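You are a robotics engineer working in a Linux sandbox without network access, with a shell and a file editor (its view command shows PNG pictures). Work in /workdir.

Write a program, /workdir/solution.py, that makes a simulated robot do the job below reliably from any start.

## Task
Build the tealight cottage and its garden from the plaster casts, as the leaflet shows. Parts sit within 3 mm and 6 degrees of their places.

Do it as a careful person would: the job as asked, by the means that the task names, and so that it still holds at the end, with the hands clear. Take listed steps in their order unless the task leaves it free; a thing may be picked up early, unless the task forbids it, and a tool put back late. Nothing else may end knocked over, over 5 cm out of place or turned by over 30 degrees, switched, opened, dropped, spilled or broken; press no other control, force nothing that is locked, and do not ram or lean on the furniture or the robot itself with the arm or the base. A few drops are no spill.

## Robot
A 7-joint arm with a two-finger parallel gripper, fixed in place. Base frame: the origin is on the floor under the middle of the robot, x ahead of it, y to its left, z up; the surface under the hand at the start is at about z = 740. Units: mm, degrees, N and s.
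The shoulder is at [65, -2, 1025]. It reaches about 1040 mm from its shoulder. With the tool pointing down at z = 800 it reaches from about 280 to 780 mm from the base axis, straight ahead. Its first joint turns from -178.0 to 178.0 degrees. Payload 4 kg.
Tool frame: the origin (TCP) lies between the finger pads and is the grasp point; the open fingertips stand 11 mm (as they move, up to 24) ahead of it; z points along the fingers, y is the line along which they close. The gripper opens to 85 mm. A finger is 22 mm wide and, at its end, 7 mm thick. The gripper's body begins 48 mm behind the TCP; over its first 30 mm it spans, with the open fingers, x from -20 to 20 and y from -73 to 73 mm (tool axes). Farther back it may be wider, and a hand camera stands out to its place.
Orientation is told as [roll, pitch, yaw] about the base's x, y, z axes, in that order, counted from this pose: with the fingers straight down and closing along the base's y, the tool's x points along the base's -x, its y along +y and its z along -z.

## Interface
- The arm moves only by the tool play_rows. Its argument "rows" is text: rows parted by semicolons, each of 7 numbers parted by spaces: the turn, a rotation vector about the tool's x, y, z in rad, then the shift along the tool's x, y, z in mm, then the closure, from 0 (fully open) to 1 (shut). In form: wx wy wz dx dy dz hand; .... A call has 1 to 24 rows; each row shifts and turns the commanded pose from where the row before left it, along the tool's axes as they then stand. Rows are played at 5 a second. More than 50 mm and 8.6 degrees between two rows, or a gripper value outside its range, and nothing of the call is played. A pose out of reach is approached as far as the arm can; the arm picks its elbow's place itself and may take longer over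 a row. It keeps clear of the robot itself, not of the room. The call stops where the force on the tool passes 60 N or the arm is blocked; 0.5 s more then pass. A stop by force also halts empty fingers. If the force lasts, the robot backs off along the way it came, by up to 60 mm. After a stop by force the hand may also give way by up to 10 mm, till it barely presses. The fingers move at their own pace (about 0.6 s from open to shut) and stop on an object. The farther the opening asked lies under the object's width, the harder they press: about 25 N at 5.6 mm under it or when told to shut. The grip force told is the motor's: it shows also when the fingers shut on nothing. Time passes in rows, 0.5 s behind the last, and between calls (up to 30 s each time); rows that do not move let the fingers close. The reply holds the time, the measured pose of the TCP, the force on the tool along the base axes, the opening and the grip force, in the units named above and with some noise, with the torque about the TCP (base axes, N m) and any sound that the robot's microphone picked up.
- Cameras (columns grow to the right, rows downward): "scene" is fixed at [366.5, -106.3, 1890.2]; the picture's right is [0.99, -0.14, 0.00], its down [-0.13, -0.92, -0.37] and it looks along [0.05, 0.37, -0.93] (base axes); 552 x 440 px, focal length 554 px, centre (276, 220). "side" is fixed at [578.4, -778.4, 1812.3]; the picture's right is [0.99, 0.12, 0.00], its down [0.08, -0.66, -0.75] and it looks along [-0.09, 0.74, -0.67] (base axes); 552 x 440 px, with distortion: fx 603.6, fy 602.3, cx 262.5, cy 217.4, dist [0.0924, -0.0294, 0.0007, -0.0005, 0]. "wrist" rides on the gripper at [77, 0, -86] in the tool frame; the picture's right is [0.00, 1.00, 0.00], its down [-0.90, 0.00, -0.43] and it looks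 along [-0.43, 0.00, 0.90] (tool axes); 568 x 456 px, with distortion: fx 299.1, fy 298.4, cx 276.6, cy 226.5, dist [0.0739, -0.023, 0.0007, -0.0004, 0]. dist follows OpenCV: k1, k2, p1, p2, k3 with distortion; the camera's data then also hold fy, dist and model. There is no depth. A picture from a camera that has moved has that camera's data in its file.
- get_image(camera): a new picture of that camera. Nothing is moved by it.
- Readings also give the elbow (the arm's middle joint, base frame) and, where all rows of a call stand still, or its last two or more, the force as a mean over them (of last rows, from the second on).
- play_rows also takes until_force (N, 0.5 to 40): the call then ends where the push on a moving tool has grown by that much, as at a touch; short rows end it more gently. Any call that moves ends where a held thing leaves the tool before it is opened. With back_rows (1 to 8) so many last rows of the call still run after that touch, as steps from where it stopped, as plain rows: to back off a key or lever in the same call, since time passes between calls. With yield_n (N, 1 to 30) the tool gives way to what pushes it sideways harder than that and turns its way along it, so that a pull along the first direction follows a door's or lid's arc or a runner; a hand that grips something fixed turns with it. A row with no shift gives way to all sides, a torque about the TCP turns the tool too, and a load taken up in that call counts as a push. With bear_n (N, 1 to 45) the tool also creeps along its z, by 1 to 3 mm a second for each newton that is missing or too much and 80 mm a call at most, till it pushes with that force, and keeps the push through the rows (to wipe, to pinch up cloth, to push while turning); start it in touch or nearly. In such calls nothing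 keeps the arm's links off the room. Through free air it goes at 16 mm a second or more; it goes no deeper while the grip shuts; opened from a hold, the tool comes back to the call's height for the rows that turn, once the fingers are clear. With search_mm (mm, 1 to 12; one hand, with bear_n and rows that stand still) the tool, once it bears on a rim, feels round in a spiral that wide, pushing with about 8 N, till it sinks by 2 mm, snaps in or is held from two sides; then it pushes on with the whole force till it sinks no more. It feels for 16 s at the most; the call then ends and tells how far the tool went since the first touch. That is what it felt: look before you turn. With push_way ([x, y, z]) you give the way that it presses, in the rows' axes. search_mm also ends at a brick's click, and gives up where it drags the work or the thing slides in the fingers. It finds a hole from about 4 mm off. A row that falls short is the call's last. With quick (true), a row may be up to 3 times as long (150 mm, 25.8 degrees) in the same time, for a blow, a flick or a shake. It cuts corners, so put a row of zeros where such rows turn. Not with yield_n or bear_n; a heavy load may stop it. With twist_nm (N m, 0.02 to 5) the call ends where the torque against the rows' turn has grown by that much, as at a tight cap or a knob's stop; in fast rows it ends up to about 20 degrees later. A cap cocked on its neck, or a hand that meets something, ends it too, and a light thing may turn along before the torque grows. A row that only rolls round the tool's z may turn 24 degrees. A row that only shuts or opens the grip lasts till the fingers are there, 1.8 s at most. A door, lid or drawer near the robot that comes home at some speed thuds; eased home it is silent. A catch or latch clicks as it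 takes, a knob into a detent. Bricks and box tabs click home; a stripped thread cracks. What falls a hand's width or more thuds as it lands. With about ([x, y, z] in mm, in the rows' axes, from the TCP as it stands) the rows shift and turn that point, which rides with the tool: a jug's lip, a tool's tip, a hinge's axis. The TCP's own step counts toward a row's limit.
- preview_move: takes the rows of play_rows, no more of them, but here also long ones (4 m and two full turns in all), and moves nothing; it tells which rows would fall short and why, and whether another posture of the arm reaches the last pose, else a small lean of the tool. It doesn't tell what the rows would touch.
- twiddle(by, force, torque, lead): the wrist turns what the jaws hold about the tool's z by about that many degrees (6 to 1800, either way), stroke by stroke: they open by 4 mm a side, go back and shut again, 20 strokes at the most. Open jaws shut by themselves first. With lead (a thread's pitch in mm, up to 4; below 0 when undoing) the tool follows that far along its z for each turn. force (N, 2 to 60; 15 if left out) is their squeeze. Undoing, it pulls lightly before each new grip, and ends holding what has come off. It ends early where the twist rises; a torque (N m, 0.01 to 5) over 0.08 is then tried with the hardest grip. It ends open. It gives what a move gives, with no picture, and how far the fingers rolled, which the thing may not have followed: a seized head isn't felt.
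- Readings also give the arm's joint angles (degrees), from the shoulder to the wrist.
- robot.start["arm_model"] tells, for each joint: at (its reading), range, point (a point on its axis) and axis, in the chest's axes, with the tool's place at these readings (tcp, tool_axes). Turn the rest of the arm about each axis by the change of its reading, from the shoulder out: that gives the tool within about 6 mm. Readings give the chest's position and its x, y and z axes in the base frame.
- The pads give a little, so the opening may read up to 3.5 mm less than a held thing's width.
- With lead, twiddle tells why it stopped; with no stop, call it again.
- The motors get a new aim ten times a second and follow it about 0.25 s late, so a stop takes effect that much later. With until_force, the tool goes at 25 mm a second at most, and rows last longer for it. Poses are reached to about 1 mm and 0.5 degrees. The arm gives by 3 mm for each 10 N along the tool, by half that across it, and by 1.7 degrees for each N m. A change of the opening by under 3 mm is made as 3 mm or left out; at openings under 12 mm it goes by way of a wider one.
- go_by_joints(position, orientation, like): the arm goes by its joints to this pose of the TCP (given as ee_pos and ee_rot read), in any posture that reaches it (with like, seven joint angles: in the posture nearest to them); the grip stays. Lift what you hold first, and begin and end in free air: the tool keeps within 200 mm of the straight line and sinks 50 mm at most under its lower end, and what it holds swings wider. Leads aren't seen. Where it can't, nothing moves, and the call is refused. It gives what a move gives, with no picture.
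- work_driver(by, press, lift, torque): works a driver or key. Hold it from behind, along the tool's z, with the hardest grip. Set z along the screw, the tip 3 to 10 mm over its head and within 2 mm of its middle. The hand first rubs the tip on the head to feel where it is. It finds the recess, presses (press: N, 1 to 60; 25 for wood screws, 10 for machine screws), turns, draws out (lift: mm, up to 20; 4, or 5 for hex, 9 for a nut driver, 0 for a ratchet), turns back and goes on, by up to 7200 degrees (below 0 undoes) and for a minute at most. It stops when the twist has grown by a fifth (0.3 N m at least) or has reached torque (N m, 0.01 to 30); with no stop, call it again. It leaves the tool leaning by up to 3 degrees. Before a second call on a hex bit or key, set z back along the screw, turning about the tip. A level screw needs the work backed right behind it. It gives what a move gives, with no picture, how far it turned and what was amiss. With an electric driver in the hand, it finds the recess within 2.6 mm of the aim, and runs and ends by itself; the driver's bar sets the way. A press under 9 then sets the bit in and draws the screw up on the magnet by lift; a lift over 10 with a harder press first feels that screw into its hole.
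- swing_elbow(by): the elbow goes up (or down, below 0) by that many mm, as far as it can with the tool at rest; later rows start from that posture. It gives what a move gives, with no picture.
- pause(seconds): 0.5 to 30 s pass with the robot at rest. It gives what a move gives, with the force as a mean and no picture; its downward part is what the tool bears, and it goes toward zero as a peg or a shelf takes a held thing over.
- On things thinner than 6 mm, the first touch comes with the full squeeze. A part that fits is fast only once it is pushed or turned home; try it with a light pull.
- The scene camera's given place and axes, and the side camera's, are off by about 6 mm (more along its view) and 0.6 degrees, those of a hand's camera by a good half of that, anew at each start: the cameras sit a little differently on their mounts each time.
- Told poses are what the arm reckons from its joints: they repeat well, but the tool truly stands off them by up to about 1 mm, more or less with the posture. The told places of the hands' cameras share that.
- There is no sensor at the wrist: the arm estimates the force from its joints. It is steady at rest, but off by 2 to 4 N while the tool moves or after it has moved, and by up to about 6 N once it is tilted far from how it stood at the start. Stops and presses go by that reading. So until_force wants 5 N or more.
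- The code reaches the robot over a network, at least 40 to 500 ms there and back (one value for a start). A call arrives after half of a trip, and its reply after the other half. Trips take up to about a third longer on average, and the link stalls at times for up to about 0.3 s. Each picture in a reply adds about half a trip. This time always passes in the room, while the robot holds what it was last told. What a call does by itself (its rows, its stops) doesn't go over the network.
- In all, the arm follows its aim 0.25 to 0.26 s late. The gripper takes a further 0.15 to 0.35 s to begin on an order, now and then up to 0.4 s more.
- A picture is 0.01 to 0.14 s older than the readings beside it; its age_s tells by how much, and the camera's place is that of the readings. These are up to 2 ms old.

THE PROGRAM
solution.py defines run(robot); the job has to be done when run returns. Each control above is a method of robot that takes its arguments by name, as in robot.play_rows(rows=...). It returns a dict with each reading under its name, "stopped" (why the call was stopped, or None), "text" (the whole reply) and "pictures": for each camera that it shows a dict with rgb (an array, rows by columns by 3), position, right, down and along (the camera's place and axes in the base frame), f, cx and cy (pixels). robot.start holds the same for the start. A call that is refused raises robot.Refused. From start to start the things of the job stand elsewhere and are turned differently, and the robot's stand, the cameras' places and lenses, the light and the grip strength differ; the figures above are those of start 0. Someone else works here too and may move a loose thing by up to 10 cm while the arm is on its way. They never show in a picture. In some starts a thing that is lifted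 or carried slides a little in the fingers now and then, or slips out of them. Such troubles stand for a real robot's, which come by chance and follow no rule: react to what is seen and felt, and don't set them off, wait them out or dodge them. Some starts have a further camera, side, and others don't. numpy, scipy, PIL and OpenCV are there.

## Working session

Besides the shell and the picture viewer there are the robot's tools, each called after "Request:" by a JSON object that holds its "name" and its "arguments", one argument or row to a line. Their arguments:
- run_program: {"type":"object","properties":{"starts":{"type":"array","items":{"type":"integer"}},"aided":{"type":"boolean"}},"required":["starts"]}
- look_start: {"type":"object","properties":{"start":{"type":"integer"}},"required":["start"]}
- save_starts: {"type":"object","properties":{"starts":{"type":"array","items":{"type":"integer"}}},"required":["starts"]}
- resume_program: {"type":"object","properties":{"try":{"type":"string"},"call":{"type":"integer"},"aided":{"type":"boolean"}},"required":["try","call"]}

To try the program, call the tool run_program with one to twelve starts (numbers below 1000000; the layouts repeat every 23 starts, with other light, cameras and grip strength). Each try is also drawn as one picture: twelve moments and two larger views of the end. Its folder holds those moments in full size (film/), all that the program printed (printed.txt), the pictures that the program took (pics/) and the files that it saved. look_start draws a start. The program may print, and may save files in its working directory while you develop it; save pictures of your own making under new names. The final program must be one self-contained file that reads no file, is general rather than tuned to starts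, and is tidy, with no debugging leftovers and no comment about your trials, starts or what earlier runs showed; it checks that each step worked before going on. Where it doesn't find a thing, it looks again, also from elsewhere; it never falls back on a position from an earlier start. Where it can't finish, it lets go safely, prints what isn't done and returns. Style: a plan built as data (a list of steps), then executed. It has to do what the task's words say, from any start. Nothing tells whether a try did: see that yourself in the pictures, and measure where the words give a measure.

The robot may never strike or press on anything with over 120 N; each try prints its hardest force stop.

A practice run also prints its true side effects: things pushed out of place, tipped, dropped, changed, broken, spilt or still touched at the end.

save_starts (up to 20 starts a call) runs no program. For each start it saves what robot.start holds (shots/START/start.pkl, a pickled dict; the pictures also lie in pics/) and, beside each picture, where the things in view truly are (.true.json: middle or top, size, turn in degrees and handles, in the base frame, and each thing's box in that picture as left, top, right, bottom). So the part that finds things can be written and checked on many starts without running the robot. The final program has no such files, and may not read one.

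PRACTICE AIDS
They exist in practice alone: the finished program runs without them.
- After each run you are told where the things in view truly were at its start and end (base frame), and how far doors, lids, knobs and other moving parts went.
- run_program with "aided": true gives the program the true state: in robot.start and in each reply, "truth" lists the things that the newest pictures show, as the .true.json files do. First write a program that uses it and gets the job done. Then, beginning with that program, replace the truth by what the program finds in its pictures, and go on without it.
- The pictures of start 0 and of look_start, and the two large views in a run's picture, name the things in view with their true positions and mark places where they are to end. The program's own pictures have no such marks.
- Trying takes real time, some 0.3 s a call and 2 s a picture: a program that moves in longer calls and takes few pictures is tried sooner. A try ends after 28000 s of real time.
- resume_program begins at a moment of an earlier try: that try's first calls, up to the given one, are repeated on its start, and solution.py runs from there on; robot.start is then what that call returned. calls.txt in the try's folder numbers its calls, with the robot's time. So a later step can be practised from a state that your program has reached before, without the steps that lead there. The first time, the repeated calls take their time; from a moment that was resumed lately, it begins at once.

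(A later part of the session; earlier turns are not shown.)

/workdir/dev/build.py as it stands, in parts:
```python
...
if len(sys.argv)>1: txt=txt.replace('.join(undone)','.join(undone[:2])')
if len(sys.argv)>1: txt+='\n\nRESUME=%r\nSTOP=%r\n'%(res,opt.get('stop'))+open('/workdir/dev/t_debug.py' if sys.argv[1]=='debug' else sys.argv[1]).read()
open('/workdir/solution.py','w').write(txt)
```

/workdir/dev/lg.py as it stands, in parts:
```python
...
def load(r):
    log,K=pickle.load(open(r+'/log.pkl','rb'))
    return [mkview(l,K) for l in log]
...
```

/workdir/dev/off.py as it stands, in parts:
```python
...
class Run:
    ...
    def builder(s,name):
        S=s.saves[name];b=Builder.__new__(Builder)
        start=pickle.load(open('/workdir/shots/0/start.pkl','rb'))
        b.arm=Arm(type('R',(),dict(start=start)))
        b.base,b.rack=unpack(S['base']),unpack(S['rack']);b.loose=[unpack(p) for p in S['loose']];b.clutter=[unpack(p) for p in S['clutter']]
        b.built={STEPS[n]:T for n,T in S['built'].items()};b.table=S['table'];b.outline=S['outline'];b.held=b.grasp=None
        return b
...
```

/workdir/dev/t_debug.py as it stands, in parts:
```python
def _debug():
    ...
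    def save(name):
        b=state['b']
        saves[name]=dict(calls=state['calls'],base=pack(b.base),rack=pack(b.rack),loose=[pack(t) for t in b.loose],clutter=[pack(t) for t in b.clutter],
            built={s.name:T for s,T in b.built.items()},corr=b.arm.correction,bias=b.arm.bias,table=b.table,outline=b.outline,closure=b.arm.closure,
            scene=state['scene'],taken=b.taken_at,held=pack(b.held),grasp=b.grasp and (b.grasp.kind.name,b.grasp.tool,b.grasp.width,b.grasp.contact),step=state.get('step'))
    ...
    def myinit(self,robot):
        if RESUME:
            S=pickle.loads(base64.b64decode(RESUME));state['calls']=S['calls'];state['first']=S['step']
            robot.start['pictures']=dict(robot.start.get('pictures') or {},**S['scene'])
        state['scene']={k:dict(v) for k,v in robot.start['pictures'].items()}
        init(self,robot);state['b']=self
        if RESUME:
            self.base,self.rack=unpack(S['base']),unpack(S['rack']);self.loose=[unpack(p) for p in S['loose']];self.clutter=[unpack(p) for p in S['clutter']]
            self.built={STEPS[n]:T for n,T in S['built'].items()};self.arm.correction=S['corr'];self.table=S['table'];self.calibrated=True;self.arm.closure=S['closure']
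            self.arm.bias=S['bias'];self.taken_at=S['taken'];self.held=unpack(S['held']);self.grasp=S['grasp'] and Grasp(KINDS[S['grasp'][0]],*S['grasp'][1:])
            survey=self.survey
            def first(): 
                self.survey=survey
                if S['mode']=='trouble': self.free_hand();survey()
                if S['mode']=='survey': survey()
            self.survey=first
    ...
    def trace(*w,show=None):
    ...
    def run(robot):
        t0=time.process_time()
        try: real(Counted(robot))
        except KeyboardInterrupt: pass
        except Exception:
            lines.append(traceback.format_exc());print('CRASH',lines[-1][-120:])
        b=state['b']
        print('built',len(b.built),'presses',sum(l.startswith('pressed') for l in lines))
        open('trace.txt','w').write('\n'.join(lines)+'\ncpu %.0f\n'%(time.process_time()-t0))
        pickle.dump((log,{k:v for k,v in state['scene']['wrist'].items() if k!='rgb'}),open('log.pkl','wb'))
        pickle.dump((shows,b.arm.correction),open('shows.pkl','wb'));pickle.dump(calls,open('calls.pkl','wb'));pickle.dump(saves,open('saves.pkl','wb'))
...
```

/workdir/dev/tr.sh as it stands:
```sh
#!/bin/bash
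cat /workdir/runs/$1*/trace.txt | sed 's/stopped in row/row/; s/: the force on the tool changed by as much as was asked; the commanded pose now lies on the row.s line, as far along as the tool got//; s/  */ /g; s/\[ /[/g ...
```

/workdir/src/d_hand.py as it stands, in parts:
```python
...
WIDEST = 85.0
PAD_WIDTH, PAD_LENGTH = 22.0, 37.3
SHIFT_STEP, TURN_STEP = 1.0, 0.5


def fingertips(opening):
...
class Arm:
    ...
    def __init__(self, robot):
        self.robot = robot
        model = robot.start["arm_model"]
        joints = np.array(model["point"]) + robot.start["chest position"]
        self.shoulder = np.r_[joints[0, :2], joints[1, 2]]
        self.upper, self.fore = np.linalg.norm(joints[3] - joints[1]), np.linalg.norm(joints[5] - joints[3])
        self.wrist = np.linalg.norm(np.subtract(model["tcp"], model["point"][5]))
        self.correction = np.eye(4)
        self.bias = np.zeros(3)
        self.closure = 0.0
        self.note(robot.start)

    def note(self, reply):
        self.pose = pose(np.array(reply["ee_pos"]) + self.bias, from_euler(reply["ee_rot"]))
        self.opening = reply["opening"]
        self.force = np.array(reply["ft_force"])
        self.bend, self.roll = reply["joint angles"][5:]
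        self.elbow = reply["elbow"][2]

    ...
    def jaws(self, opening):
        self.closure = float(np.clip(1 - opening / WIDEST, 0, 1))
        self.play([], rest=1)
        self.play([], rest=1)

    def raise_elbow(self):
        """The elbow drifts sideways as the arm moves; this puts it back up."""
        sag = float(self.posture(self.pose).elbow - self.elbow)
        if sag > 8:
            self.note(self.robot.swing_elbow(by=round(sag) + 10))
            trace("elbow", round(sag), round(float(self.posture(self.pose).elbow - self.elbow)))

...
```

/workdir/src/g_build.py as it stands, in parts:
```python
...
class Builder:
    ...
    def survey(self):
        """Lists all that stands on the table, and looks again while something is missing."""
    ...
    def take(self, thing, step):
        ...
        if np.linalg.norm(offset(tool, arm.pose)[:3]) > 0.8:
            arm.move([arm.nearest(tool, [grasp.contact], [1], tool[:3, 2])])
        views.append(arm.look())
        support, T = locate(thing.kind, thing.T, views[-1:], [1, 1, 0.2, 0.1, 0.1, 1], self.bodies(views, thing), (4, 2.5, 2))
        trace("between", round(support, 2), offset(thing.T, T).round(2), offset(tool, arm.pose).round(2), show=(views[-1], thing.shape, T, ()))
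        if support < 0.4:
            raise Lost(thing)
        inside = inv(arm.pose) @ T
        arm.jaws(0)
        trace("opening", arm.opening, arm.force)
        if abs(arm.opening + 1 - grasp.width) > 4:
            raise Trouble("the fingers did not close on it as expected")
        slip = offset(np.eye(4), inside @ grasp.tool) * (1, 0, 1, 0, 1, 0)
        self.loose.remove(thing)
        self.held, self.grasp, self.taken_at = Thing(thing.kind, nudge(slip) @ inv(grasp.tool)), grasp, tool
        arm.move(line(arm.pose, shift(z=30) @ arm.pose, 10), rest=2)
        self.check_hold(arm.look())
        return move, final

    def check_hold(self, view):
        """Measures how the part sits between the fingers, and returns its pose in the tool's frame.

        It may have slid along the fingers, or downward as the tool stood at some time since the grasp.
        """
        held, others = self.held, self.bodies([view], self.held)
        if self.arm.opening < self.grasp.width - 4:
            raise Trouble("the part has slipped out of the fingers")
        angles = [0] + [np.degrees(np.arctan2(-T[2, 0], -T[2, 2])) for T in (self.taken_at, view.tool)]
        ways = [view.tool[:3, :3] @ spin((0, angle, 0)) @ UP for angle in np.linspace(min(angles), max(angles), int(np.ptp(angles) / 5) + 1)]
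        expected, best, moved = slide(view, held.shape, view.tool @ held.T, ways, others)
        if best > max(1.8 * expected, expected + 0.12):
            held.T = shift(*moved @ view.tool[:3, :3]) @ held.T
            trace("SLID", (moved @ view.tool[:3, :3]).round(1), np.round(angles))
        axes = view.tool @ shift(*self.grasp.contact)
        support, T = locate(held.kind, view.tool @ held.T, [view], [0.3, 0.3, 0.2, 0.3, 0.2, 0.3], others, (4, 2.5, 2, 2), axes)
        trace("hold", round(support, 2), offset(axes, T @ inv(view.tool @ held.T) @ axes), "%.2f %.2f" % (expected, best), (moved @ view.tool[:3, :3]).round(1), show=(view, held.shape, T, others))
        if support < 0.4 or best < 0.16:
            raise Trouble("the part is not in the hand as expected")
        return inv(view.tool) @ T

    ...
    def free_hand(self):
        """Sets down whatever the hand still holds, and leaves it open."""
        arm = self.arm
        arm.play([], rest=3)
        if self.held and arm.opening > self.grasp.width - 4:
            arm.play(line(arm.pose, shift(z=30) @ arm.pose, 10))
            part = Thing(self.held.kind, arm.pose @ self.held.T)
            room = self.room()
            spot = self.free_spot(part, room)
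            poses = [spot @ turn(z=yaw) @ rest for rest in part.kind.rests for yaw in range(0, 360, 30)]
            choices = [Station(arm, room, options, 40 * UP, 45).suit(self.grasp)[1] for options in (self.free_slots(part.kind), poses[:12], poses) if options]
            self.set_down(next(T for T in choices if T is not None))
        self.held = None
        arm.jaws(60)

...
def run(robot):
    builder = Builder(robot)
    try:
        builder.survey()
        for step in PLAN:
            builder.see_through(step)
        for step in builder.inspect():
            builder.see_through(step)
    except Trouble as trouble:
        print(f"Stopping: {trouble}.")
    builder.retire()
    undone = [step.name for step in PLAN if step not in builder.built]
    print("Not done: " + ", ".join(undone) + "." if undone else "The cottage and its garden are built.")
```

Request:
{"name": "resume_program", "arguments": {
  "try": "017_start1",
  "call": 91
}}

```text
start 1: the program ran to its end; ended at 250 s after 65 calls; force stops 0; side effects: none; picture: runs/018_start1/film.png
truly, at the start (base frame, mm): garden base middle [417.0, 394.0, 748.0], turned -124.0 degrees; battery tealight middle [297.0, 272.0, 757.0], turned 37.0 degrees; corner post middle [24.0, 613.0, 776.0], turned 125.0 degrees; corner post middle [361.0, 574.0, 776.0], turned -137.0 degrees; corner post middle [279.0, 322.0, 776.0], turned 62.0 degrees; corner post middle [122.0, 636.0, 776.0], turned 146.0 degrees; picket fence middle [180.0, 392.0, 764.0], turned -45.0 degrees; picket fence middle [209.0, 421.0, 764.0], turned -45.0 degrees; side wall middle [237.0, 449.0, 776.0], turned -45.0 degrees; side wall middle [265.0, 477.0, 776.0], turned -45.0 degrees; door wall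 middle [293.0, 506.0, 776.0], turned -45.0 degrees; window wall middle [322.0, 534.0, 776.0], turned -45.0 degrees; cottage gable middle [116.0, 529.0, 770.0], turned 85.0 degrees; roof slab middle [458.0, 134.0, 754.0], turned 137.0 degrees; chimney pot middle [629.0, 159.0, 752.0], turned 159.0 degrees; potted fir middle [672.0, 33.0, 769.0], turned 102.0 degrees
truly, at the end (base frame, mm): garden base middle [417.0, 394.0, 748.0], turned -124.0 degrees; battery tealight middle [436.0, 381.0, 767.0], turned -58.0 degrees; corner post middle [24.0, 613.0, 776.0], turned 125.0 degrees; corner post middle [361.0, 574.0, 776.0], turned -137.0 degrees; corner post middle [279.0, 322.0, 776.0], turned 62.0 degrees; corner post middle [122.0, 636.0, 776.0], turned 146.0 degrees; picket fence middle [180.0, 392.0, 764.0], turned -45.0 degrees; picket fence middle [209.0, 421.0, 764.0], turned -45.0 degrees; side wall middle [237.0, 449.0, 776.0], turned -45.0 degrees; side wall middle [265.0, 477.0, 776.0], turned -45.0 degrees; door wall middle [293.0, 506.0, 776.0], turned -45.0 degrees; window wall middle [322.0, 534.0, 776.0], turned -45.0 degrees; cottage gable middle [116.0, 529.0, 770.0], turned 85.0 degrees; roof slab middle [458.0, 134.0, 754.0], turned 137.0 degrees; chimney pot middle [629.0, 159.0, 752.0], turned 159.0 degrees; potted fir middle [672.0, 33.0, 769.0], turned 102.0 degrees
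19 19.2/0.2 19.2/0.0 19.2/0.2
18.4 18.5/0.1 18.5/0.2 18.5/0.1
18 18.5/0.0 18.5/0.1 18.5/0.0
17.6 18.0/2.4 18.0/2.4 18.0/2.9
17.2 18.0/3.4 18.0/4.0 18.0/3.9
16.8 18.0/4.1 18.0/4.4 18.0/4.5
16.4 18.0/16.9 18.0/17.2 18.0/17.7
16 18.0/17.4 18.0/17.0 18.0/17.3
15.5 18.0/17.4 18.0/16.9 18.0/17.1
15 18.0/17.0 18.0/17.7 18.0/16.6
14 18.0/21.3 18.0/21.3 18.0/20.4
13 18.0/25.7 18.0/25.6 18.0/25.5
12 18.0/35.6 18.0/35.3 18.0/34.7
10 18.0/30.0 18.0/29.9 18.0/30.5
6 18.0/43.4 18.0/43.1 18.0/43.0
0 18.0/42.6 18.0/42.5 18.0/42.6
```

```bash
cd /workdir; cat > solution.py <<'E'
def run(robot):
    def j(o,n=2):
        out=[]
        for _ in range(n):
            r=robot.play_rows(rows="0 0 0 0 0 0 %.4f"%(1-o/85))
            out.append("%.1f/%.1f%s"%(r["opening"],r["finger_force"],"CRASH" if "crash" in r["text"] else ""))
        return " ".join(out)
    for o in (6,5.5,5,4.5,4,3.5,3,2,4.5,4.5,4.5,4.5):
        j(18,1)
        print(o,j(o,3))
    j(18,1)
E
```

```text
(no output)
```

Request:
{"name": "resume_program", "arguments": {
  "try": "017_start3",
  "call": 201
}}

```text
start 3: the program ran to its end; ended at 445 s after 49 calls; force stops 0; side effects: none; picture: runs/019_start3/film.png
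truly, at the start (base frame, mm): garden base middle [476.0, 466.0, 748.0], turned -44.0 degrees; battery tealight middle [857.0, 176.0, 757.0], turned 168.0 degrees; corner post middle [74.0, 611.0, 776.0], turned -146.0 degrees; corner post middle [344.0, 281.0, 776.0], turned 151.0 degrees; corner post middle [257.0, 378.0, 776.0], turned -31.0 degrees; corner post middle [214.0, 703.0, 776.0], turned 115.0 degrees; picket fence middle [182.0, 455.0, 764.0], turned -48.0 degrees; picket fence middle [212.0, 481.0, 764.0], turned -48.0 degrees; side wall middle [242.0, 508.0, 776.0], turned -48.0 degrees; side wall middle [272.0, 535.0, 776.0], turned -48.0 degrees; door wall middle [302.0, 561.0, 776.0], turned -48.0 degrees; window wall middle [332.0, 588.0, 776.0], turned -48.0 degrees; cottage gable middle [324.0, 743.0, 770.0], turned 87.0 degrees; roof slab middle [639.0, 271.0, 754.0], turned 163.0 degrees; chimney pot middle [444.0, 235.0, 752.0], turned -47.0 degrees; potted fir middle [375.0, 383.0, 769.0], turned 21.0 degrees
truly, at the end (base frame, mm): garden base middle [476.0, 466.0, 748.0], turned -44.0 degrees; battery tealight middle [492.0, 483.0, 767.0], turned 109.0 degrees; corner post middle [549.0, 472.0, 783.0], turned 136.0 degrees; corner post middle [505.0, 426.0, 783.0], turned 46.0 degrees; corner post middle [435.0, 492.0, 783.0], turned -43.0 degrees; corner post middle [479.0, 538.0, 783.0], turned -134.0 degrees; picket fence middle [182.0, 455.0, 764.0], turned -48.0 degrees; picket fence middle [212.0, 481.0, 764.0], turned -48.0 degrees; side wall middle [242.0, 508.0, 776.0], turned -48.0 degrees; side wall middle [272.0, 535.0, 776.0], turned -48.0 degrees; door wall middle [302.0, 561.0, 776.0], turned -48.0 degrees; window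 wall middle [332.0, 588.0, 776.0], turned -49.0 degrees; cottage gable middle [324.0, 743.0, 770.0], turned 87.0 degrees; roof slab middle [639.0, 271.0, 754.0], turned 163.0 degrees; chimney pot middle [444.0, 235.0, 752.0], turned -47.0 degrees; potted fir middle [375.0, 383.0, 769.0], turned 21.0 degrees
6 7.2/0.2 7.2/0.5 7.2/0.5
5.5 6.8/1.5 6.8/1.0 6.8/1.6
5 6.8/1.9 6.8/1.8 6.8/1.8
4.5 6.8/6.2 6.8/6.3 6.8/6.6
4 6.8/6.1 6.8/6.4 6.8/6.9
3.5 6.8/7.1 6.8/6.7 6.8/7.0
3 6.8/6.6 6.8/6.2 6.8/6.9
2 6.8/11.0 6.8/10.7 6.8/10.6
4.5 6.8/3.3 6.8/3.4 6.8/2.8
4.5 6.8/6.2 6.8/6.7 6.8/6.3
4.5 6.8/7.2 6.8/6.7 6.8/6.7
4.5 6.8/2.5 6.8/2.8 6.8/2.9
```

Request:
{"name": "resume_program", "arguments": {
  "try": "017_start1",
  "call": 229
}}

```text
start 1: the program ran to its end; ended at 458 s after 49 calls; force stops 0; side effects: none; picture: runs/020_start1/film.png
truly, at the start (base frame, mm): garden base middle [417.0, 394.0, 748.0], turned -124.0 degrees; battery tealight middle [297.0, 272.0, 757.0], turned 37.0 degrees; corner post middle [24.0, 613.0, 776.0], turned 125.0 degrees; corner post middle [361.0, 574.0, 776.0], turned -137.0 degrees; corner post middle [279.0, 322.0, 776.0], turned 62.0 degrees; corner post middle [122.0, 636.0, 776.0], turned 146.0 degrees; picket fence middle [180.0, 392.0, 764.0], turned -45.0 degrees; picket fence middle [209.0, 421.0, 764.0], turned -45.0 degrees; side wall middle [237.0, 449.0, 776.0], turned -45.0 degrees; side wall middle [265.0, 477.0, 776.0], turned -45.0 degrees; door wall middle [293.0, 506.0, 776.0], turned -45.0 degrees; window wall middle [322.0, 534.0, 776.0], turned -45.0 degrees; cottage gable middle [116.0, 529.0, 770.0], turned 85.0 degrees; roof slab middle [458.0, 134.0, 754.0], turned 137.0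 degrees; chimney pot middle [629.0, 159.0, 752.0], turned 159.0 degrees; potted fir middle [672.0, 33.0, 769.0], turned 102.0 degrees
truly, at the end (base frame, mm): garden base middle [417.0, 394.0, 748.0], turned -124.0 degrees; battery tealight middle [436.0, 381.0, 767.0], turned -58.0 degrees; corner post middle [383.0, 359.0, 783.0], turned -34.0 degrees; corner post middle [489.0, 404.0, 783.0], turned 146.0 degrees; corner post middle [436.0, 439.0, 783.0], turned -123.0 degrees; corner post middle [436.0, 324.0, 783.0], turned 56.0 degrees; picket fence middle [180.0, 392.0, 764.0], turned -45.0 degrees; picket fence middle [209.0, 421.0, 764.0], turned -45.0 degrees; side wall middle [237.0, 449.0, 776.0], turned -45.0 degrees; side wall middle [264.0, 478.0, 776.0], turned -46.0 degrees; door wall middle [293.0, 506.0, 776.0], turned -45.0 degrees; window wall middle [463.0, 364.0, 784.0], turned 56.0 degrees; cottage gable middle [116.0, 529.0, 770.0], turned 85.0 degrees; roof slab middle [458.0, 134.0, 754.0], turned 137.0 degrees; chimney pot middle [629.0, 159.0, 752.0], turned 159.0 degrees; potted fir middle [672.0, 33.0, 769.0], turned 102.0 degrees
6 7.2/3.3 7.2/3.6 6.7/2.7
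5.5 6.7/37.6 6.7/37.7 6.7/37.4
5 6.7/37.7 6.7/37.7 6.7/37.9
4.5 6.7/38.0 6.7/38.5 6.7/38.0
4 6.7/38.6 6.7/38.0 6.7/37.8
3.5 6.7/39.3 6.7/39.1 6.7/39.6
3 6.7/39.5 6.7/39.0 6.7/39.4
2 6.7/38.7 6.7/38.3 6.7/38.6
4.5 6.7/38.1 6.7/37.9 6.7/38.5
4.5 6.7/38.2 6.7/38.4 6.7/37.7
4.5 6.7/38.0 6.7/38.2 6.7/37.3
4.5 6.7/38.0 6.7/38.2 6.7/38.6
```

```bash
cd /workdir; cat > solution.py <<'E'
def run(robot):
    def j(os):
        if not isinstance(os,list): os=[os]
        r=robot.play_rows(rows=";".join("0 0 0 0 0 0 %.4f"%(1-o/85) for o in os))
        t=r["clock"]-j.t;j.t=r["clock"]
        return "%.1f>%.1f/%.0f(%.1fs)%s"%(os[-1],r["opening"],r["finger_force"],t,"CRASH" if "crash" in r["text"] else "")
    j.t=robot.start["clock"]
    ramp=lambda a,b,n:[a+(b-a)*(i+1)/n for i in range(n)]
    for seq in ([9.5,6.3,3.3,3.3],[9.5,6.3,3.3,3.3],[ramp(18,4.5,10),4.5],[ramp(18,4.5,20),4.5],[7.6,4.5,4.5],[7.6,4.5,4.5],[8.6,5.5,5.5],[10,7,4,4],[10,7,4,4],[12.5,4.5,4.5],[12.5,5.5,5.5],[6.2,5.2,4.2,3.2,2.2],[30,4.5,4.5],[30,5.5,5.5],[15,4.5,4.5],[21,4.5,4.5],[24,4.5,4.5]):
        j(18)
        print(" ".join(j(o) for o in seq))
    j(18)
E
```

```text
(no output)
```

Request:
{"name": "resume_program", "arguments": {
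  "try": "017_start3",
  "call": 201
}}

```text
start 3: the program ran to its end; ended at 507 s after 73 calls; force stops 0; side effects: none; picture: runs/021_start3/film.png
truly, at the start (base frame, mm): garden base middle [476.0, 466.0, 748.0], turned -44.0 degrees; battery tealight middle [857.0, 176.0, 757.0], turned 168.0 degrees; corner post middle [74.0, 611.0, 776.0], turned -146.0 degrees; corner post middle [344.0, 281.0, 776.0], turned 151.0 degrees; corner post middle [257.0, 378.0, 776.0], turned -31.0 degrees; corner post middle [214.0, 703.0, 776.0], turned 115.0 degrees; picket fence middle [182.0, 455.0, 764.0], turned -48.0 degrees; picket fence middle [212.0, 481.0, 764.0], turned -48.0 degrees; side wall middle [242.0, 508.0, 776.0], turned -48.0 degrees; side wall middle [272.0, 535.0, 776.0], turned -48.0 degrees; door wall middle [302.0, 561.0, 776.0], turned -48.0 degrees; window wall middle [332.0, 588.0, 776.0], turned -48.0 degrees; cottage gable middle [324.0, 743.0, 770.0], turned 87.0 degrees; roof slab middle [639.0, 271.0, 754.0], turned 163.0 degrees; chimney pot middle [444.0, 235.0, 752.0], turned -47.0 degrees; potted fir middle [375.0, 383.0, 769.0], turned 21.0 degrees
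truly, at the end (base frame, mm): garden base middle [476.0, 466.0, 748.0], turned -44.0 degrees; battery tealight middle [492.0, 483.0, 767.0], turned 109.0 degrees; corner post middle [549.0, 472.0, 783.0], turned 136.0 degrees; corner post middle [505.0, 426.0, 783.0], turned 46.0 degrees; corner post middle [435.0, 492.0, 783.0], turned -43.0 degrees; corner post middle [479.0, 538.0, 783.0], turned -134.0 degrees; picket fence middle [182.0, 455.0, 764.0], turned -48.0 degrees; picket fence middle [212.0, 481.0, 764.0], turned -48.0 degrees; side wall middle [242.0, 508.0, 776.0], turned -48.0 degrees; side wall middle [272.0, 535.0, 776.0], turned -48.0 degrees; door wall middle [302.0, 561.0, 776.0], turned -48.0 degrees; window wall middle [332.0, 588.0, 776.0], turned -49.0 degrees; cottage gable middle [324.0, 743.0, 770.0], turned 87.0 degrees; roof slab middle [639.0, 271.0, 754.0], turned 163.0 degrees; chimney pot middle [444.0, 235.0, 752.0], turned -47.0 degrees; potted fir middle [375.0, 383.0, 769.0], turned 21.0 degrees
9.5>8.8/0(1.2s) 6.3>7.2/2(1.3s) 3.3>6.8/22(1.2s) 3.3>6.8/21(0.8s)
9.5>8.8/0(1.0s) 6.3>6.8/3(1.4s) 3.3>6.8/2(5.6s) 3.3>6.8/2(0.8s)
4.5>6.8/2(7.9s) 4.5>6.8/3(0.8s)
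4.5>6.8/4(14.6s) 4.5>6.8/4(0.9s)
7.6>7.5/0(1.2s) 4.5>6.8/3(1.6s) 4.5>6.8/3(0.8s)
7.6>7.5/0(1.0s) 4.5>6.8/7(1.4s) 4.5>6.8/7(0.8s)
8.6>9.2/0(1.1s) 5.5>6.8/4(1.3s) 5.5>6.8/4(0.8s)
10.0>9.5/0(1.0s) 7.0>6.8/1(1.3s) 4.0>6.8/0(5.6s) 4.0>6.8/0(0.8s)
10.0>10.0/0(1.2s) 7.0>6.8/0(1.4s) 4.0>6.8/6(1.5s) 4.0>6.8/6(0.8s)
12.5>12.8/0(1.0s) 4.5>6.8/4(5.7s) 4.5>6.8/3(0.7s)
12.5>12.8/0(1.3s) 5.5>6.8/2(1.0s) 5.5>6.8/2(0.8s)
6.2>6.8/2(1.2s) 5.2>6.8/2(5.6s) 4.2>6.8/2(5.6s) 3.2>6.8/2(5.6s) 2.2>6.8/2(5.6s)
30.0>30.0/0(1.2s) 4.5>6.8/6(1.3s) 4.5>6.8/6(0.8s)
30.0>29.5/0(1.2s) 5.5>6.8/2(5.6s) 5.5>6.8/3(0.9s)
15.0>14.8/0(1.3s) 4.5>6.8/6(1.0s) 4.5>6.8/7(0.8s)
21.0>20.8/0(1.3s) 4.5>6.8/6(5.6s) 4.5>6.8/7(0.8s)
24.0>23.5/0(1.4s) 4.5>6.8/7(5.7s) 4.5>6.8/7(0.8s)
```

Request:
{"name": "resume_program", "arguments": {
  "try": "017_start1",
  "call": 229
}}

```text
start 1: the program ran to its end; ended at 499 s after 73 calls; force stops 0; side effects: none; picture: runs/022_start1/film.png
truly, at the start (base frame, mm): garden base middle [417.0, 394.0, 748.0], turned -124.0 degrees; battery tealight middle [297.0, 272.0, 757.0], turned 37.0 degrees; corner post middle [24.0, 613.0, 776.0], turned 125.0 degrees; corner post middle [361.0, 574.0, 776.0], turned -137.0 degrees; corner post middle [279.0, 322.0, 776.0], turned 62.0 degrees; corner post middle [122.0, 636.0, 776.0], turned 146.0 degrees; picket fence middle [180.0, 392.0, 764.0], turned -45.0 degrees; picket fence middle [209.0, 421.0, 764.0], turned -45.0 degrees; side wall middle [237.0, 449.0, 776.0], turned -45.0 degrees; side wall middle [265.0, 477.0, 776.0], turned -45.0 degrees; door wall middle [293.0, 506.0, 776.0], turned -45.0 degrees; window wall middle [322.0, 534.0, 776.0], turned -45.0 degrees; cottage gable middle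 [116.0, 529.0, 770.0], turned 85.0 degrees; roof slab middle [458.0, 134.0, 754.0], turned 137.0 degrees; chimney pot middle [629.0, 159.0, 752.0], turned 159.0 degrees; potted fir middle [672.0, 33.0, 769.0], turned 102.0 degrees
truly, at the end (base frame, mm): garden base middle [417.0, 394.0, 748.0], turned -124.0 degrees; battery tealight middle [436.0, 381.0, 767.0], turned -58.0 degrees; corner post middle [383.0, 359.0, 783.0], turned -34.0 degrees; corner post middle [489.0, 404.0, 783.0], turned 146.0 degrees; corner post middle [436.0, 439.0, 783.0], turned -123.0 degrees; corner post middle [436.0, 324.0, 783.0], turned 56.0 degrees; picket fence middle [180.0, 392.0, 764.0], turned -45.0 degrees; picket fence middle [209.0, 421.0, 764.0], turned -45.0 degrees; side wall middle [237.0, 449.0, 776.0], turned -45.0 degrees; side wall middle [265.0, 478.0, 776.0], turned -46.0 degrees; door wall middle [293.0, 506.0, 776.0], turned -45.0 degrees; window wall middle [463.0, 364.0, 784.0], turned 56.0 degrees; cottage gable middle [116.0, 529.0, 770.0], turned 85.0 degrees; roof slab middle [458.0, 134.0, 754.0], turned 137.0 degrees; chimney pot middle [629.0, 159.0, 752.0], turned 159.0 degrees; potted fir middle [672.0, 33.0, 769.0], turned 102.0 degrees
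9.5>10.1/0(1.2s) 6.3>6.7/1(1.3s) 3.3>6.7/22(1.6s) 3.3>6.7/23(0.8s)
9.5>8.9/0(1.2s) 6.3>6.7/3(1.3s) 3.3>6.7/36(1.1s) 3.3>6.7/36(0.8s)
4.5>6.7/37(3.7s) 4.5>6.7/37(0.8s)
4.5>6.7/38(5.3s) 4.5>6.7/38(0.8s)
7.6>8.4/0(1.1s) 4.5>6.7/38(1.4s) 4.5>6.7/37(0.9s)
7.6>8.4/0(1.2s) 4.5>6.7/38(1.6s) 4.5>6.7/38(0.8s)
8.6>8.4/0(1.1s) 5.5>6.7/38(1.5s) 5.5>6.7/37(0.8s)
10.0>10.1/0(1.3s) 7.0>6.7/1(1.4s) 4.0>6.7/19(1.8s) 4.0>6.7/20(0.8s)
10.0>10.3/0(1.3s) 7.0>7.7/0(1.3s) 4.0>6.7/11(1.6s) 4.0>6.7/38(0.8s)
12.5>12.0/0(1.1s) 4.5>6.7/39(1.2s) 4.5>6.7/39(0.9s)
12.5>12.0/0(1.3s) 5.5>6.7/36(1.4s) 5.5>6.7/36(0.8s)
6.2>6.7/2(1.3s) 5.2>6.7/19(1.5s) 4.2>6.7/19(0.8s) 3.2>6.7/19(0.9s) 2.2>6.7/25(1.3s)
30.0>30.5/0(1.2s) 4.5>6.7/38(1.2s) 4.5>6.7/38(0.9s)
30.0>30.0/0(1.2s) 5.5>6.7/37(1.2s) 5.5>6.7/37(1.0s)
15.0>15.1/0(1.4s) 4.5>6.7/38(1.2s) 4.5>6.7/38(0.8s)
21.0>21.1/0(1.3s) 4.5>6.7/38(1.5s) 4.5>6.7/38(0.8s)
24.0>24.0/0(1.0s) 4.5>6.7/38(1.5s) 4.5>6.7/38(0.8s)
```

```bash
cd /workdir; python3 -c "
import pickle
s=pickle.load(open('shots/1/start.pkl','rb'));print([k for k in s]);print(s['text'][:700])"; cat > solution.py <<'E'
def run(robot):
    def j(os):
        if not isinstance(os,list): os=[os]
        r=robot.play_rows(rows=";".join("0 0 0 0 0 0 %.4f"%(1-o/85) for o in os))
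        t=r["clock"]-j.t;j.t=r["clock"]
        return "%.1f>%.1f/%.0f%s%s"%(os[-1],r["opening"],r["finger_force"],"L"*(t>3),"CRASH" if "crash" in r["text"] else "")
    j.t=robot.start["clock"]
    for seq in [[4.5],[5.5],[4.5]]+[[6.2,5.2,3.7,2.2,0.7]]*4+[[6.5,5.2,2.2]]*3+[[6.0,4.5,1.5]]*3:
        j(18)
        print(" ".join(j(o) for o in seq))
    j(18)
E
```

```text
['stopped', 'text', 'clock', 'ee_pos', 'ee_rot', 'ft_force', 'ft_torque', 'opening', 'finger_force', 'joint angles', 'elbow', 'chest position', 'chest axes', 'pictures', 'arm_model']
clock: 0.0
ee_pos: [414.6, 239.4, 1067.9]
ee_rot: [0.0, 0.0, 0.0]
ft_force: [0.0, 0.0, 0.0]
ft_torque: [0.0, 0.0, 0.0]
opening: 85.2
finger_force: 0.0
joint angles: [15.3, 18.3, -26.1, 82.4, 8.0, 81.1, 138.5]
elbow: [186.1, 27.9, 1424.9]
chest position: [-0.1, -0.1, 1024.9]
chest axes: [[1.0, 0.0002, 0.0], [-0.0002, 1.0, 0.0], [0.0, 0.0, 1.0]]
```

Request:
{"name": "resume_program", "arguments": {
  "try": "017_start3",
  "call": 227
}}

```text
start 3: the program ran to its end; ended at 567 s after 55 calls; force stops 0; side effects: none; picture: runs/023_start3/film.png
truly, at the start (base frame, mm): garden base middle [476.0, 466.0, 748.0], turned -44.0 degrees; battery tealight middle [857.0, 176.0, 757.0], turned 168.0 degrees; corner post middle [74.0, 611.0, 776.0], turned -146.0 degrees; corner post middle [344.0, 281.0, 776.0], turned 151.0 degrees; corner post middle [257.0, 378.0, 776.0], turned -31.0 degrees; corner post middle [214.0, 703.0, 776.0], turned 115.0 degrees; picket fence middle [182.0, 455.0, 764.0], turned -48.0 degrees; picket fence middle [212.0, 481.0, 764.0], turned -48.0 degrees; side wall middle [242.0, 508.0, 776.0], turned -48.0 degrees; side wall middle [272.0, 535.0, 776.0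], turned -48.0 degrees; door wall middle [302.0, 561.0, 776.0], turned -48.0 degrees; window wall middle [332.0, 588.0, 776.0], turned -48.0 degrees; cottage gable middle [324.0, 743.0, 770.0], turned 87.0 degrees; roof slab middle [639.0, 271.0, 754.0], turned 163.0 degrees; chimney pot middle [444.0, 235.0, 752.0], turned -47.0 degrees; potted fir middle [375.0, 383.0, 769.0], turned 21.0 degrees
truly, at the end (base frame, mm): garden base middle [476.0, 466.0, 748.0], turned -44.0 degrees; battery tealight middle [492.0, 483.0, 767.0], turned 109.0 degrees; corner post middle [549.0, 472.0, 783.0], turned 136.0 degrees; corner post middle [505.0, 426.0, 783.0], turned 46.0 degrees; corner post middle [435.0, 492.0, 783.0], turned -43.0 degrees; corner post middle [479.0, 539.0, 783.0], turned -134.0 degrees; picket fence middle [182.0, 455.0, 764.0], turned -48.0 degrees; picket fence middle [212.0, 481.0, 764.0], turned -48.0 degrees; side wall middle [242.0, 508.0, 776.0], turned -48.0 degrees; side wall middle [272.0, 535.0, 776.0], turned -49.0 degrees; door wall middle [302.0, 561.0, 776.0], turned -48.0 degrees; window wall middle [513.0, 506.0, 784.0], turned 136.0 degrees; cottage gable middle [324.0, 743.0, 770.0], turned 87.0 degrees; roof slab middle [639.0, 271.0, 754.0], turned 163.0 degrees; chimney pot middle [444.0, 235.0, 752.0], turned -47.0 degrees; potted fir middle [375.0, 383.0, 769.0], turned 21.0 degrees
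4.5>6.8/4L
5.5>6.8/3L
4.5>6.8/6
6.2>6.8/3 5.2>6.8/3L 3.7>6.8/2L 2.2>6.8/2L 0.7>6.8/2L
6.2>6.8/2 5.2>6.8/2L 3.7>6.8/3L 2.2>6.8/2L 0.7>6.8/2L
6.2>6.8/2 5.2>6.8/2L 3.7>6.8/2L 2.2>6.8/22 0.7>6.8/22
6.2>6.8/0 5.2>6.8/0L 3.7>6.8/22 2.2>6.8/22 0.7>6.8/22
6.5>6.8/0 5.2>6.8/4 2.2>6.8/4L
6.5>6.8/2 5.2>6.8/2L 2.2>6.8/2L
6.5>6.8/2 5.2>6.8/2L 2.2>6.8/2L
6.0>6.8/2 4.5>6.8/2L 1.5>6.8/21
6.0>6.8/0 4.5>6.8/0L 1.5>6.8/22
6.0>6.8/0 4.5>6.8/0L 1.5>6.8/22
```

Request:
{"name": "resume_program", "arguments": {
  "try": "017_start1",
  "call": 201
}}

```text
start 1: the program ran to its end; ended at 429 s after 55 calls; force stops 0; side effects: none; picture: runs/024_start1/film.png
truly, at the start (base frame, mm): garden base middle [417.0, 394.0, 748.0], turned -124.0 degrees; battery tealight middle [297.0, 272.0, 757.0], turned 37.0 degrees; corner post middle [24.0, 613.0, 776.0], turned 125.0 degrees; corner post middle [361.0, 574.0, 776.0], turned -137.0 degrees; corner post middle [279.0, 322.0, 776.0], turned 62.0 degrees; corner post middle [122.0, 636.0, 776.0], turned 146.0 degrees; picket fence middle [180.0, 392.0, 764.0], turned -45.0 degrees; picket fence middle [209.0, 421.0, 764.0], turned -45.0 degrees; side wall middle [237.0, 449.0, 776.0], turned -45.0 degrees; side wall middle [265.0, 477.0, 776.0], turned -45.0 degrees; door wall middle [293.0, 506.0, 776.0], turned -45.0 degrees; window wall middle [322.0, 534.0, 776.0], turned -45.0 degrees; cottage gable middle [116.0, 529.0, 770.0], turned 85.0 degrees; roof slab middle [458.0, 134.0, 754.0], turned 137.0 degrees; chimney pot middle [629.0, 159.0, 752.0], turned 159.0 degrees; potted fir middle [672.0, 33.0, 769.0], turned 102.0 degrees
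truly, at the end (base frame, mm): garden base middle [417.0, 394.0, 748.0], turned -124.0 degrees; battery tealight middle [437.0, 381.0, 767.0], turned -58.0 degrees; corner post middle [383.0, 359.0, 783.0], turned -34.0 degrees; corner post middle [489.0, 404.0, 783.0], turned 146.0 degrees; corner post middle [436.0, 439.0, 783.0], turned -124.0 degrees; corner post middle [436.0, 324.0, 783.0], turned 56.0 degrees; picket fence middle [180.0, 392.0, 764.0], turned -45.0 degrees; picket fence middle [209.0, 421.0, 764.0], turned -45.0 degrees; side wall middle [237.0, 449.0, 776.0], turned -45.0 degrees; side wall middle [265.0, 477.0, 776.0], turned -45.0 degrees; door wall middle [293.0, 506.0, 776.0], turned -45.0 degrees; window wall middle [322.0, 534.0, 776.0], turned -45.0 degrees; cottage gable middle [116.0, 529.0, 770.0], turned 85.0 degrees; roof slab middle [458.0, 134.0, 754.0], turned 137.0 degrees; chimney pot middle [629.0, 159.0, 752.0], turned 159.0 degrees; potted fir middle [672.0, 33.0, 769.0], turned 102.0 degrees
4.5>6.7/37
5.5>6.7/35
4.5>6.7/39
6.2>6.7/2 5.2>6.7/19 3.7>6.7/19 2.2>6.7/26 0.7>6.7/43
6.2>6.7/3 5.2>6.7/19 3.7>6.7/20 2.2>6.7/25 0.7>6.7/42
6.2>6.7/3 5.2>6.7/36 3.7>6.7/36 2.2>6.7/36 0.7>6.7/36
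6.2>6.7/3 5.2>6.7/36 3.7>6.7/35 2.2>6.7/36 0.7>6.7/36
6.5>6.7/3 5.2>6.7/36 2.2>6.7/36
6.5>6.7/2 5.2>6.7/19 2.2>6.7/26
6.5>6.7/1 5.2>6.7/35 2.2>6.7/35
6.0>6.7/2 4.5>6.7/20 1.5>6.7/43
6.0>6.7/3 4.5>6.7/19 1.5>6.7/43
6.0>6.7/3 4.5>6.7/20 1.5>6.7/43
```

```bash
cd /workdir; python3 - <<'E'
import re
p='src/d_hand.py';s=open(p).read()
s=s.replace("SHIFT_STEP, TURN_STEP = 1.0, 0.5\n","SHIFT_STEP, TURN_STEP = 1.0, 0.5\nFIRM_SQUEEZE, SAFE_SQUEEZE = 15.0, 32.0\n")
s=s.replace("""        self.closure = 0.0
        self.note(robot.start)
""","""        self.closure, self.strength = 0.0, np.inf
        self.note(robot.start)
""")
s=s.replace("""        self.opening = reply["opening"]
""","""        self.opening, self.squeeze = reply["opening"], reply["finger_force"]
""")
s=s.replace("""    def raise_elbow(self):""","""    def gauge_strength(self):
        \"\"\"Shuts the empty jaws to learn how hard they press.\"\"\"
        self.jaws(0)
        self.strength = self.squeeze
        self.jaws(WIDEST)

    def grip(self, width):
        \"\"\"Closes on a part. Strong jaws would crush plaster, so they touch it first and then tighten by steps.\"\"\"
        for under in (0.8, 2.4, 4.0, 5.6) if self.strength > SAFE_SQUEEZE else ():
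            self.jaws(width - under)
            if self.squeeze > FIRM_SQUEEZE:
                return
        self.jaws(0)

    def holds(self, width):
        return self.squeeze > FIRM_SQUEEZE / 3 and abs(self.opening + 1 - width) < 4

    def raise_elbow(self):""")
open(p,'w').write(s)
p='src/g_build.py';s=open(p).read()
s=s.replace("""        arm.jaws(0)
        trace("opening", arm.opening, arm.force)
        if abs(arm.opening + 1 - grasp.width) > 4:""","""        arm.grip(grasp.width)
        trace("opening", arm.opening, arm.squeeze, arm.force)
        if not arm.holds(grasp.width):""")
s=s.replace("if self.arm.opening < self.grasp.width - 4:","if not self.arm.holds(self.grasp.width):")
s=s.replace("if self.held and arm.opening > self.grasp.width - 4:","if self.held and arm.holds(self.grasp.width):")
s=s.replace("""        builder.survey()
        for step in PLAN:""","""        builder.arm.gauge_strength()
        builder.survey()
        for step in PLAN:""")
open(p,'w').write(s)
p='dev/t_debug.py';s=open(p).read()
s=s.replace("closure=b.arm.closure,","closure=b.arm.closure,strength=b.arm.strength,")
s=s.replace("            survey=self.survey\n","            self.arm.strength=S.get('strength',25);self.arm.gauge_strength=lambda:None\n            survey=self.survey\n")
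s=s.replace("print('built',len(b.built),","print('built',len(b.built),'N',b.arm.strength,")
open(p,'w').write(s)
E
dev/tr.sh 017_start3 | awk '/^STEP back slab/{f=1} f' | head -48 | cut -c1-190
```

```text
STEP back slab @369
elbow 93 5
[152/123] pin slab [0.14 0.14] [0.3 -0.2 -0. -0. -0. -179.8]
[153/123] pin slab [0.13 0.14] [0.3 -0. -0. 0. -0. -180.]
TROUBLE the slab is not where it was T0 @376
elbow 14 5
base 0.78 [-0.11 0.57 -0.17 0.02 -0.06 0.2]
elbow 15 4
slot 0 window wall [0.29 0.37 0.38]
slot 1 side wall [0.2 0.28 0.28]
slot 2 fence [0.22 0.14 0.15]
slot 3 fence [0.24 0.13 0.2]
slot 4 fence [0.84 0.37 0.29]
slot 5 fence [0.84 0.3 0.26]
slot 0 window wall [0.29 0.37 0.38]
slot 1 side wall [0.2 0.28 0.28]
slot 2 fence [0.22 0.14 0.15]
slot 3 fence [0.24 0.13 0.2]
slot 4 fence [0.84 0.37 0.29]
slot 5 fence [0.84 0.3 0.26]
stock 4 [('fence', 213.0, 481.0, 0), ('fence', 183.0, 455.0, 0), ('slab', 639.0, 271.0, 0), ('chimney pot', 437.0, 279.0, 0), ('chimney pot', 443.0, 235.0, 0), ('fir', 375.0, 383.0, 0), ('sl
elbow 68 5
[154/139] pin slab [0.93 0.8] [-0.1 -0.7 0.1 -0. -0. -0.3]
grasp True 2.1 22 lean 40 2 tips 0 38
[155/140] between 0.93 [0.08 -0.09 0.03 0. -0.02 0.11] [-0.05 -0.15 -0.26 -0.05 -0.09 -0.18]
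opening 22.0 [-1. -1.1 -0.2]
[156/141] hold 0.89 [0.01 -0.05 0.05 -0.08 -0.02 0.11] 0.54 0.54 [-0.1 -0. 0.2]
[157/142] hold 0.61 [0.1 0.18 0.07 -0.16 0.01 0.1] 0.27 0.46 [-1. -0. 1.4]
base 0.75 [0.08 -0.68 -0.02 -0.02 -0. -0.2]
[158/142] guide left gable 0.14 [-0.01 0.01 -0.]
[159/142] guide right gable 0.26 [0.05 0.06 -0.]
miss [0.32 10.29 9.07] [-0.39 0.27 0.2] stray 2.57
[160/143] hold 0.68 [0.08 0.22 0.05 -0.2 0. 0.1] 0.36 0.50 [-0.9 0. 1.2]
base 0.76 [-0.11 -0.16 -0.14 -0. 0. -0.03]
[161/143] guide left gable 0.58 [0. -0.19 0.]
[162/143] guide right gable 0.42 [0.01 -0.16 0.]
miss [-0.23 0.73 0.16] [-0.02 -0.25 0.11] stray 0.54
[163/144] hold 0.73 [0.08 0.19 0.1 -0.19 0.01 0.07] 0.39 0.57 [-0.9 -0. 1.5]
base 0.74 [0.06 0.15 -0.02 -0.02 0. 0.06]
[164/144] guide left gable 0.44 [0.03 0.18 -0.]
[165/144] guide right gable 0.56 [0.05 -0.43 0.]
miss [-0.07 -0.85 -0.16] [-0.44 0.4 -0.74] stray 0.62
[166/145] hold 0.73 [0.08 0.16 0.1 -0.18 0.01 0.11] 0.40 0.56 [-0.9 -0. 1.5]
base 0.72 [-0.06 0.24 0.19 0. 0. -0.07]
[167/145] guide left gable 0.55 [-0.01 -0.18 0.]
[168/145] guide right gable 0.61 [0.04 -0.47 0.]
miss [0.1 0.19 0.1] [-0.04 0.49 0.43] stray 0.29
[169/146] hold 0.72 [0.1 0.16 0.11 -0.18 0.01 0.09] 0.38 0.57 [-0.9 -0. 1.5]
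```

```bash
cd /workdir; dev/tr.sh 017_start3 | awk '/^STEP back slab/{f=1} f' | grep -E "^(pressed|SLID|TROUBLE|grasp)" | cut -c1-150; dev/tr.sh 017_start3 | awk '/^STEP back slab/{f=1} f' | grep -B6 -m1 "^pressed" | cut -c1-150;  for r in 2 4 5 6; do dev/tr.sh 017_start$r | awk '/^STEP back slab/{f=1} /^STEP left chim/{f=0} f' | grep -E "^(pressed|grasp)|verify" | cut -c1-150; done; python3 dev/sh.py 017_start3 3 480 156 169 169n
```

```text
TROUBLE the slab is not where it was T0 @376
grasp True 2.1 22 lean 40 2 tips 0 38
pressed row 7 [0.4 0.3 -0.5] [-0.41 2.82 4.83] depth 7
pressed row 7 [-0.6 -0.4 -1.1] [-0.53 2.45 4.71] depth 7
SLID [0. -0. 2.] [0. -40. -2.]
pressed row 6 [-0.1 -1. -0.7] [-0.24 2.13 3.08] depth 7
pressed None [1.3 1.5 1.2] [-0.16 1.16 3.1] depth 7
TROUBLE it does not go in T1 @474
grasp True 2.2 22 lean 40 2 tips 0 38
pressed None [2.1 3. 5.1] [-0.32 1.77 4.53] depth 7
SLID [-0. -0. 2.] [0. -40. -2.]
pressed None [0.7 2.1 3.4] [0.27 1.22 3.45] depth 7
pressed None [1.1 2.1 0.] [0.59 1.29 3.14] depth 7
pressed None [1.7 1.3 0.5] [-0.05 0.88 2.7] depth 7
TROUBLE it does not go in T2 @583
grasp True 2.2 22 lean 40 2 tips 0 38
pressed row 7 [-0.4 -0.8 0.] [-0.02 2.62 5.58] depth 7
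pressed row 7 [-1.5 1.6 -3.5] [-0.23 2.48 5.65] depth 7
pressed None [1.8 0.1 2.4] [-0.02 2.64 4.77] depth 7
pressed None [-0.6 1.8 2.2] [-0.4 0.84 4.73] depth 7
TROUBLE it does not go in T3 @695
SLID [-0. -0. 2.2] [0. -40. -40.]
miss [0.35 0.48 0.55] [-0.51 -0.47 -0.52] stray 0.35
[172/147] hold 0.7 [0.08 0.17 0.11 -0.17 0. 0.09] 0.39 0.57 [-0.9 0. 1.5]
base 0.78 [0.17 0.4 0.14 0. 0. -0.03]
[173/147] guide left gable 0.57 [0.01 -0.36 -0.]
[174/147] guide right gable 0.34 [0.03 -0.08 -0.]
miss [-0.37 -0.13 0.13] [-0.52 0.5 -0.63] stray 0.44
pressed row 7 [0.4 0.3 -0.5] [-0.41 2.82 4.83] depth 7
grasp True 2.1 22 lean 10 28 tips 0 38
pressed None [1.7 -0.7 3.2] [-0.2 0.32 1.04] depth 7
[179/131] verify back slab 0.94 [0.32 -0.37 0.55 0.51 -0.32 -0.14]
grasp True 1.7 22 lean 30 8 tips 0 38
pressed None [-0.9 0. 3.9] [0.59 1.05 0.91] depth 7
[202/142] verify front slab 0.95 [0.37 -0.11 -0.02 0.09 -0.08 -0.01]
grasp True 2.8 22 lean 30 8 tips 0 38
pressed None [-0.2 0.9 2.6] [0.15 0.4 0.47] depth 7
[196/139] verify back slab 0.93 [-2.32 0.11 0.15 0.58 -0.15 -0.14]
grasp False 0.4 22 lean 0 0 tips 0 0
grasp True 1.7 22 lean 30 8 tips 0 38
pressed None [-2.3 0.1 3.6] [-0.11 -0.31 0.24] depth 7
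[222/153] verify front slab 0.91 [-0.02 -0.64 0.43 0.02 -0.04 -0.19]
grasp True 3.4 22 lean 50 12 tips 0 38
pressed None [0.6 -0.2 1.4] [0.36 -0.01 1.67] depth 7
[184/132] verify back slab 0.85 [-0.72 -0.01 -0. -0.1 -0.07 -0.16]
grasp True 2.4 22 lean 20 18 tips 0 38
pressed None [-0.6 -2.4 0.2] [0.27 -0. 0.3] depth 7
[203/141] verify front slab 0.92 [-0.02 -0.31 0.2 0.16 -0.19 -0.1]
grasp True 2.1 22 lean 30 8 tips 0 38
pressed None [-0.8 -1.3 1.3] [-0.29 -0.26 0.75] depth 7
[195/150] verify back slab 0.95 [0.41 -0.57 0.49 -0.09 -0.24 0.06]
grasp False 3.9 46 lean 30 30 tips 0 0
grasp True 2.4 22 lean 20 18 tips 0 38
pressed None [-3.5 2. 1.3] [0.29 -0.23 0.77] depth 7
[209/160] verify front slab 0.91 [-0.47 0.39 -0.28 0.86 -0.34 -0.17]
```

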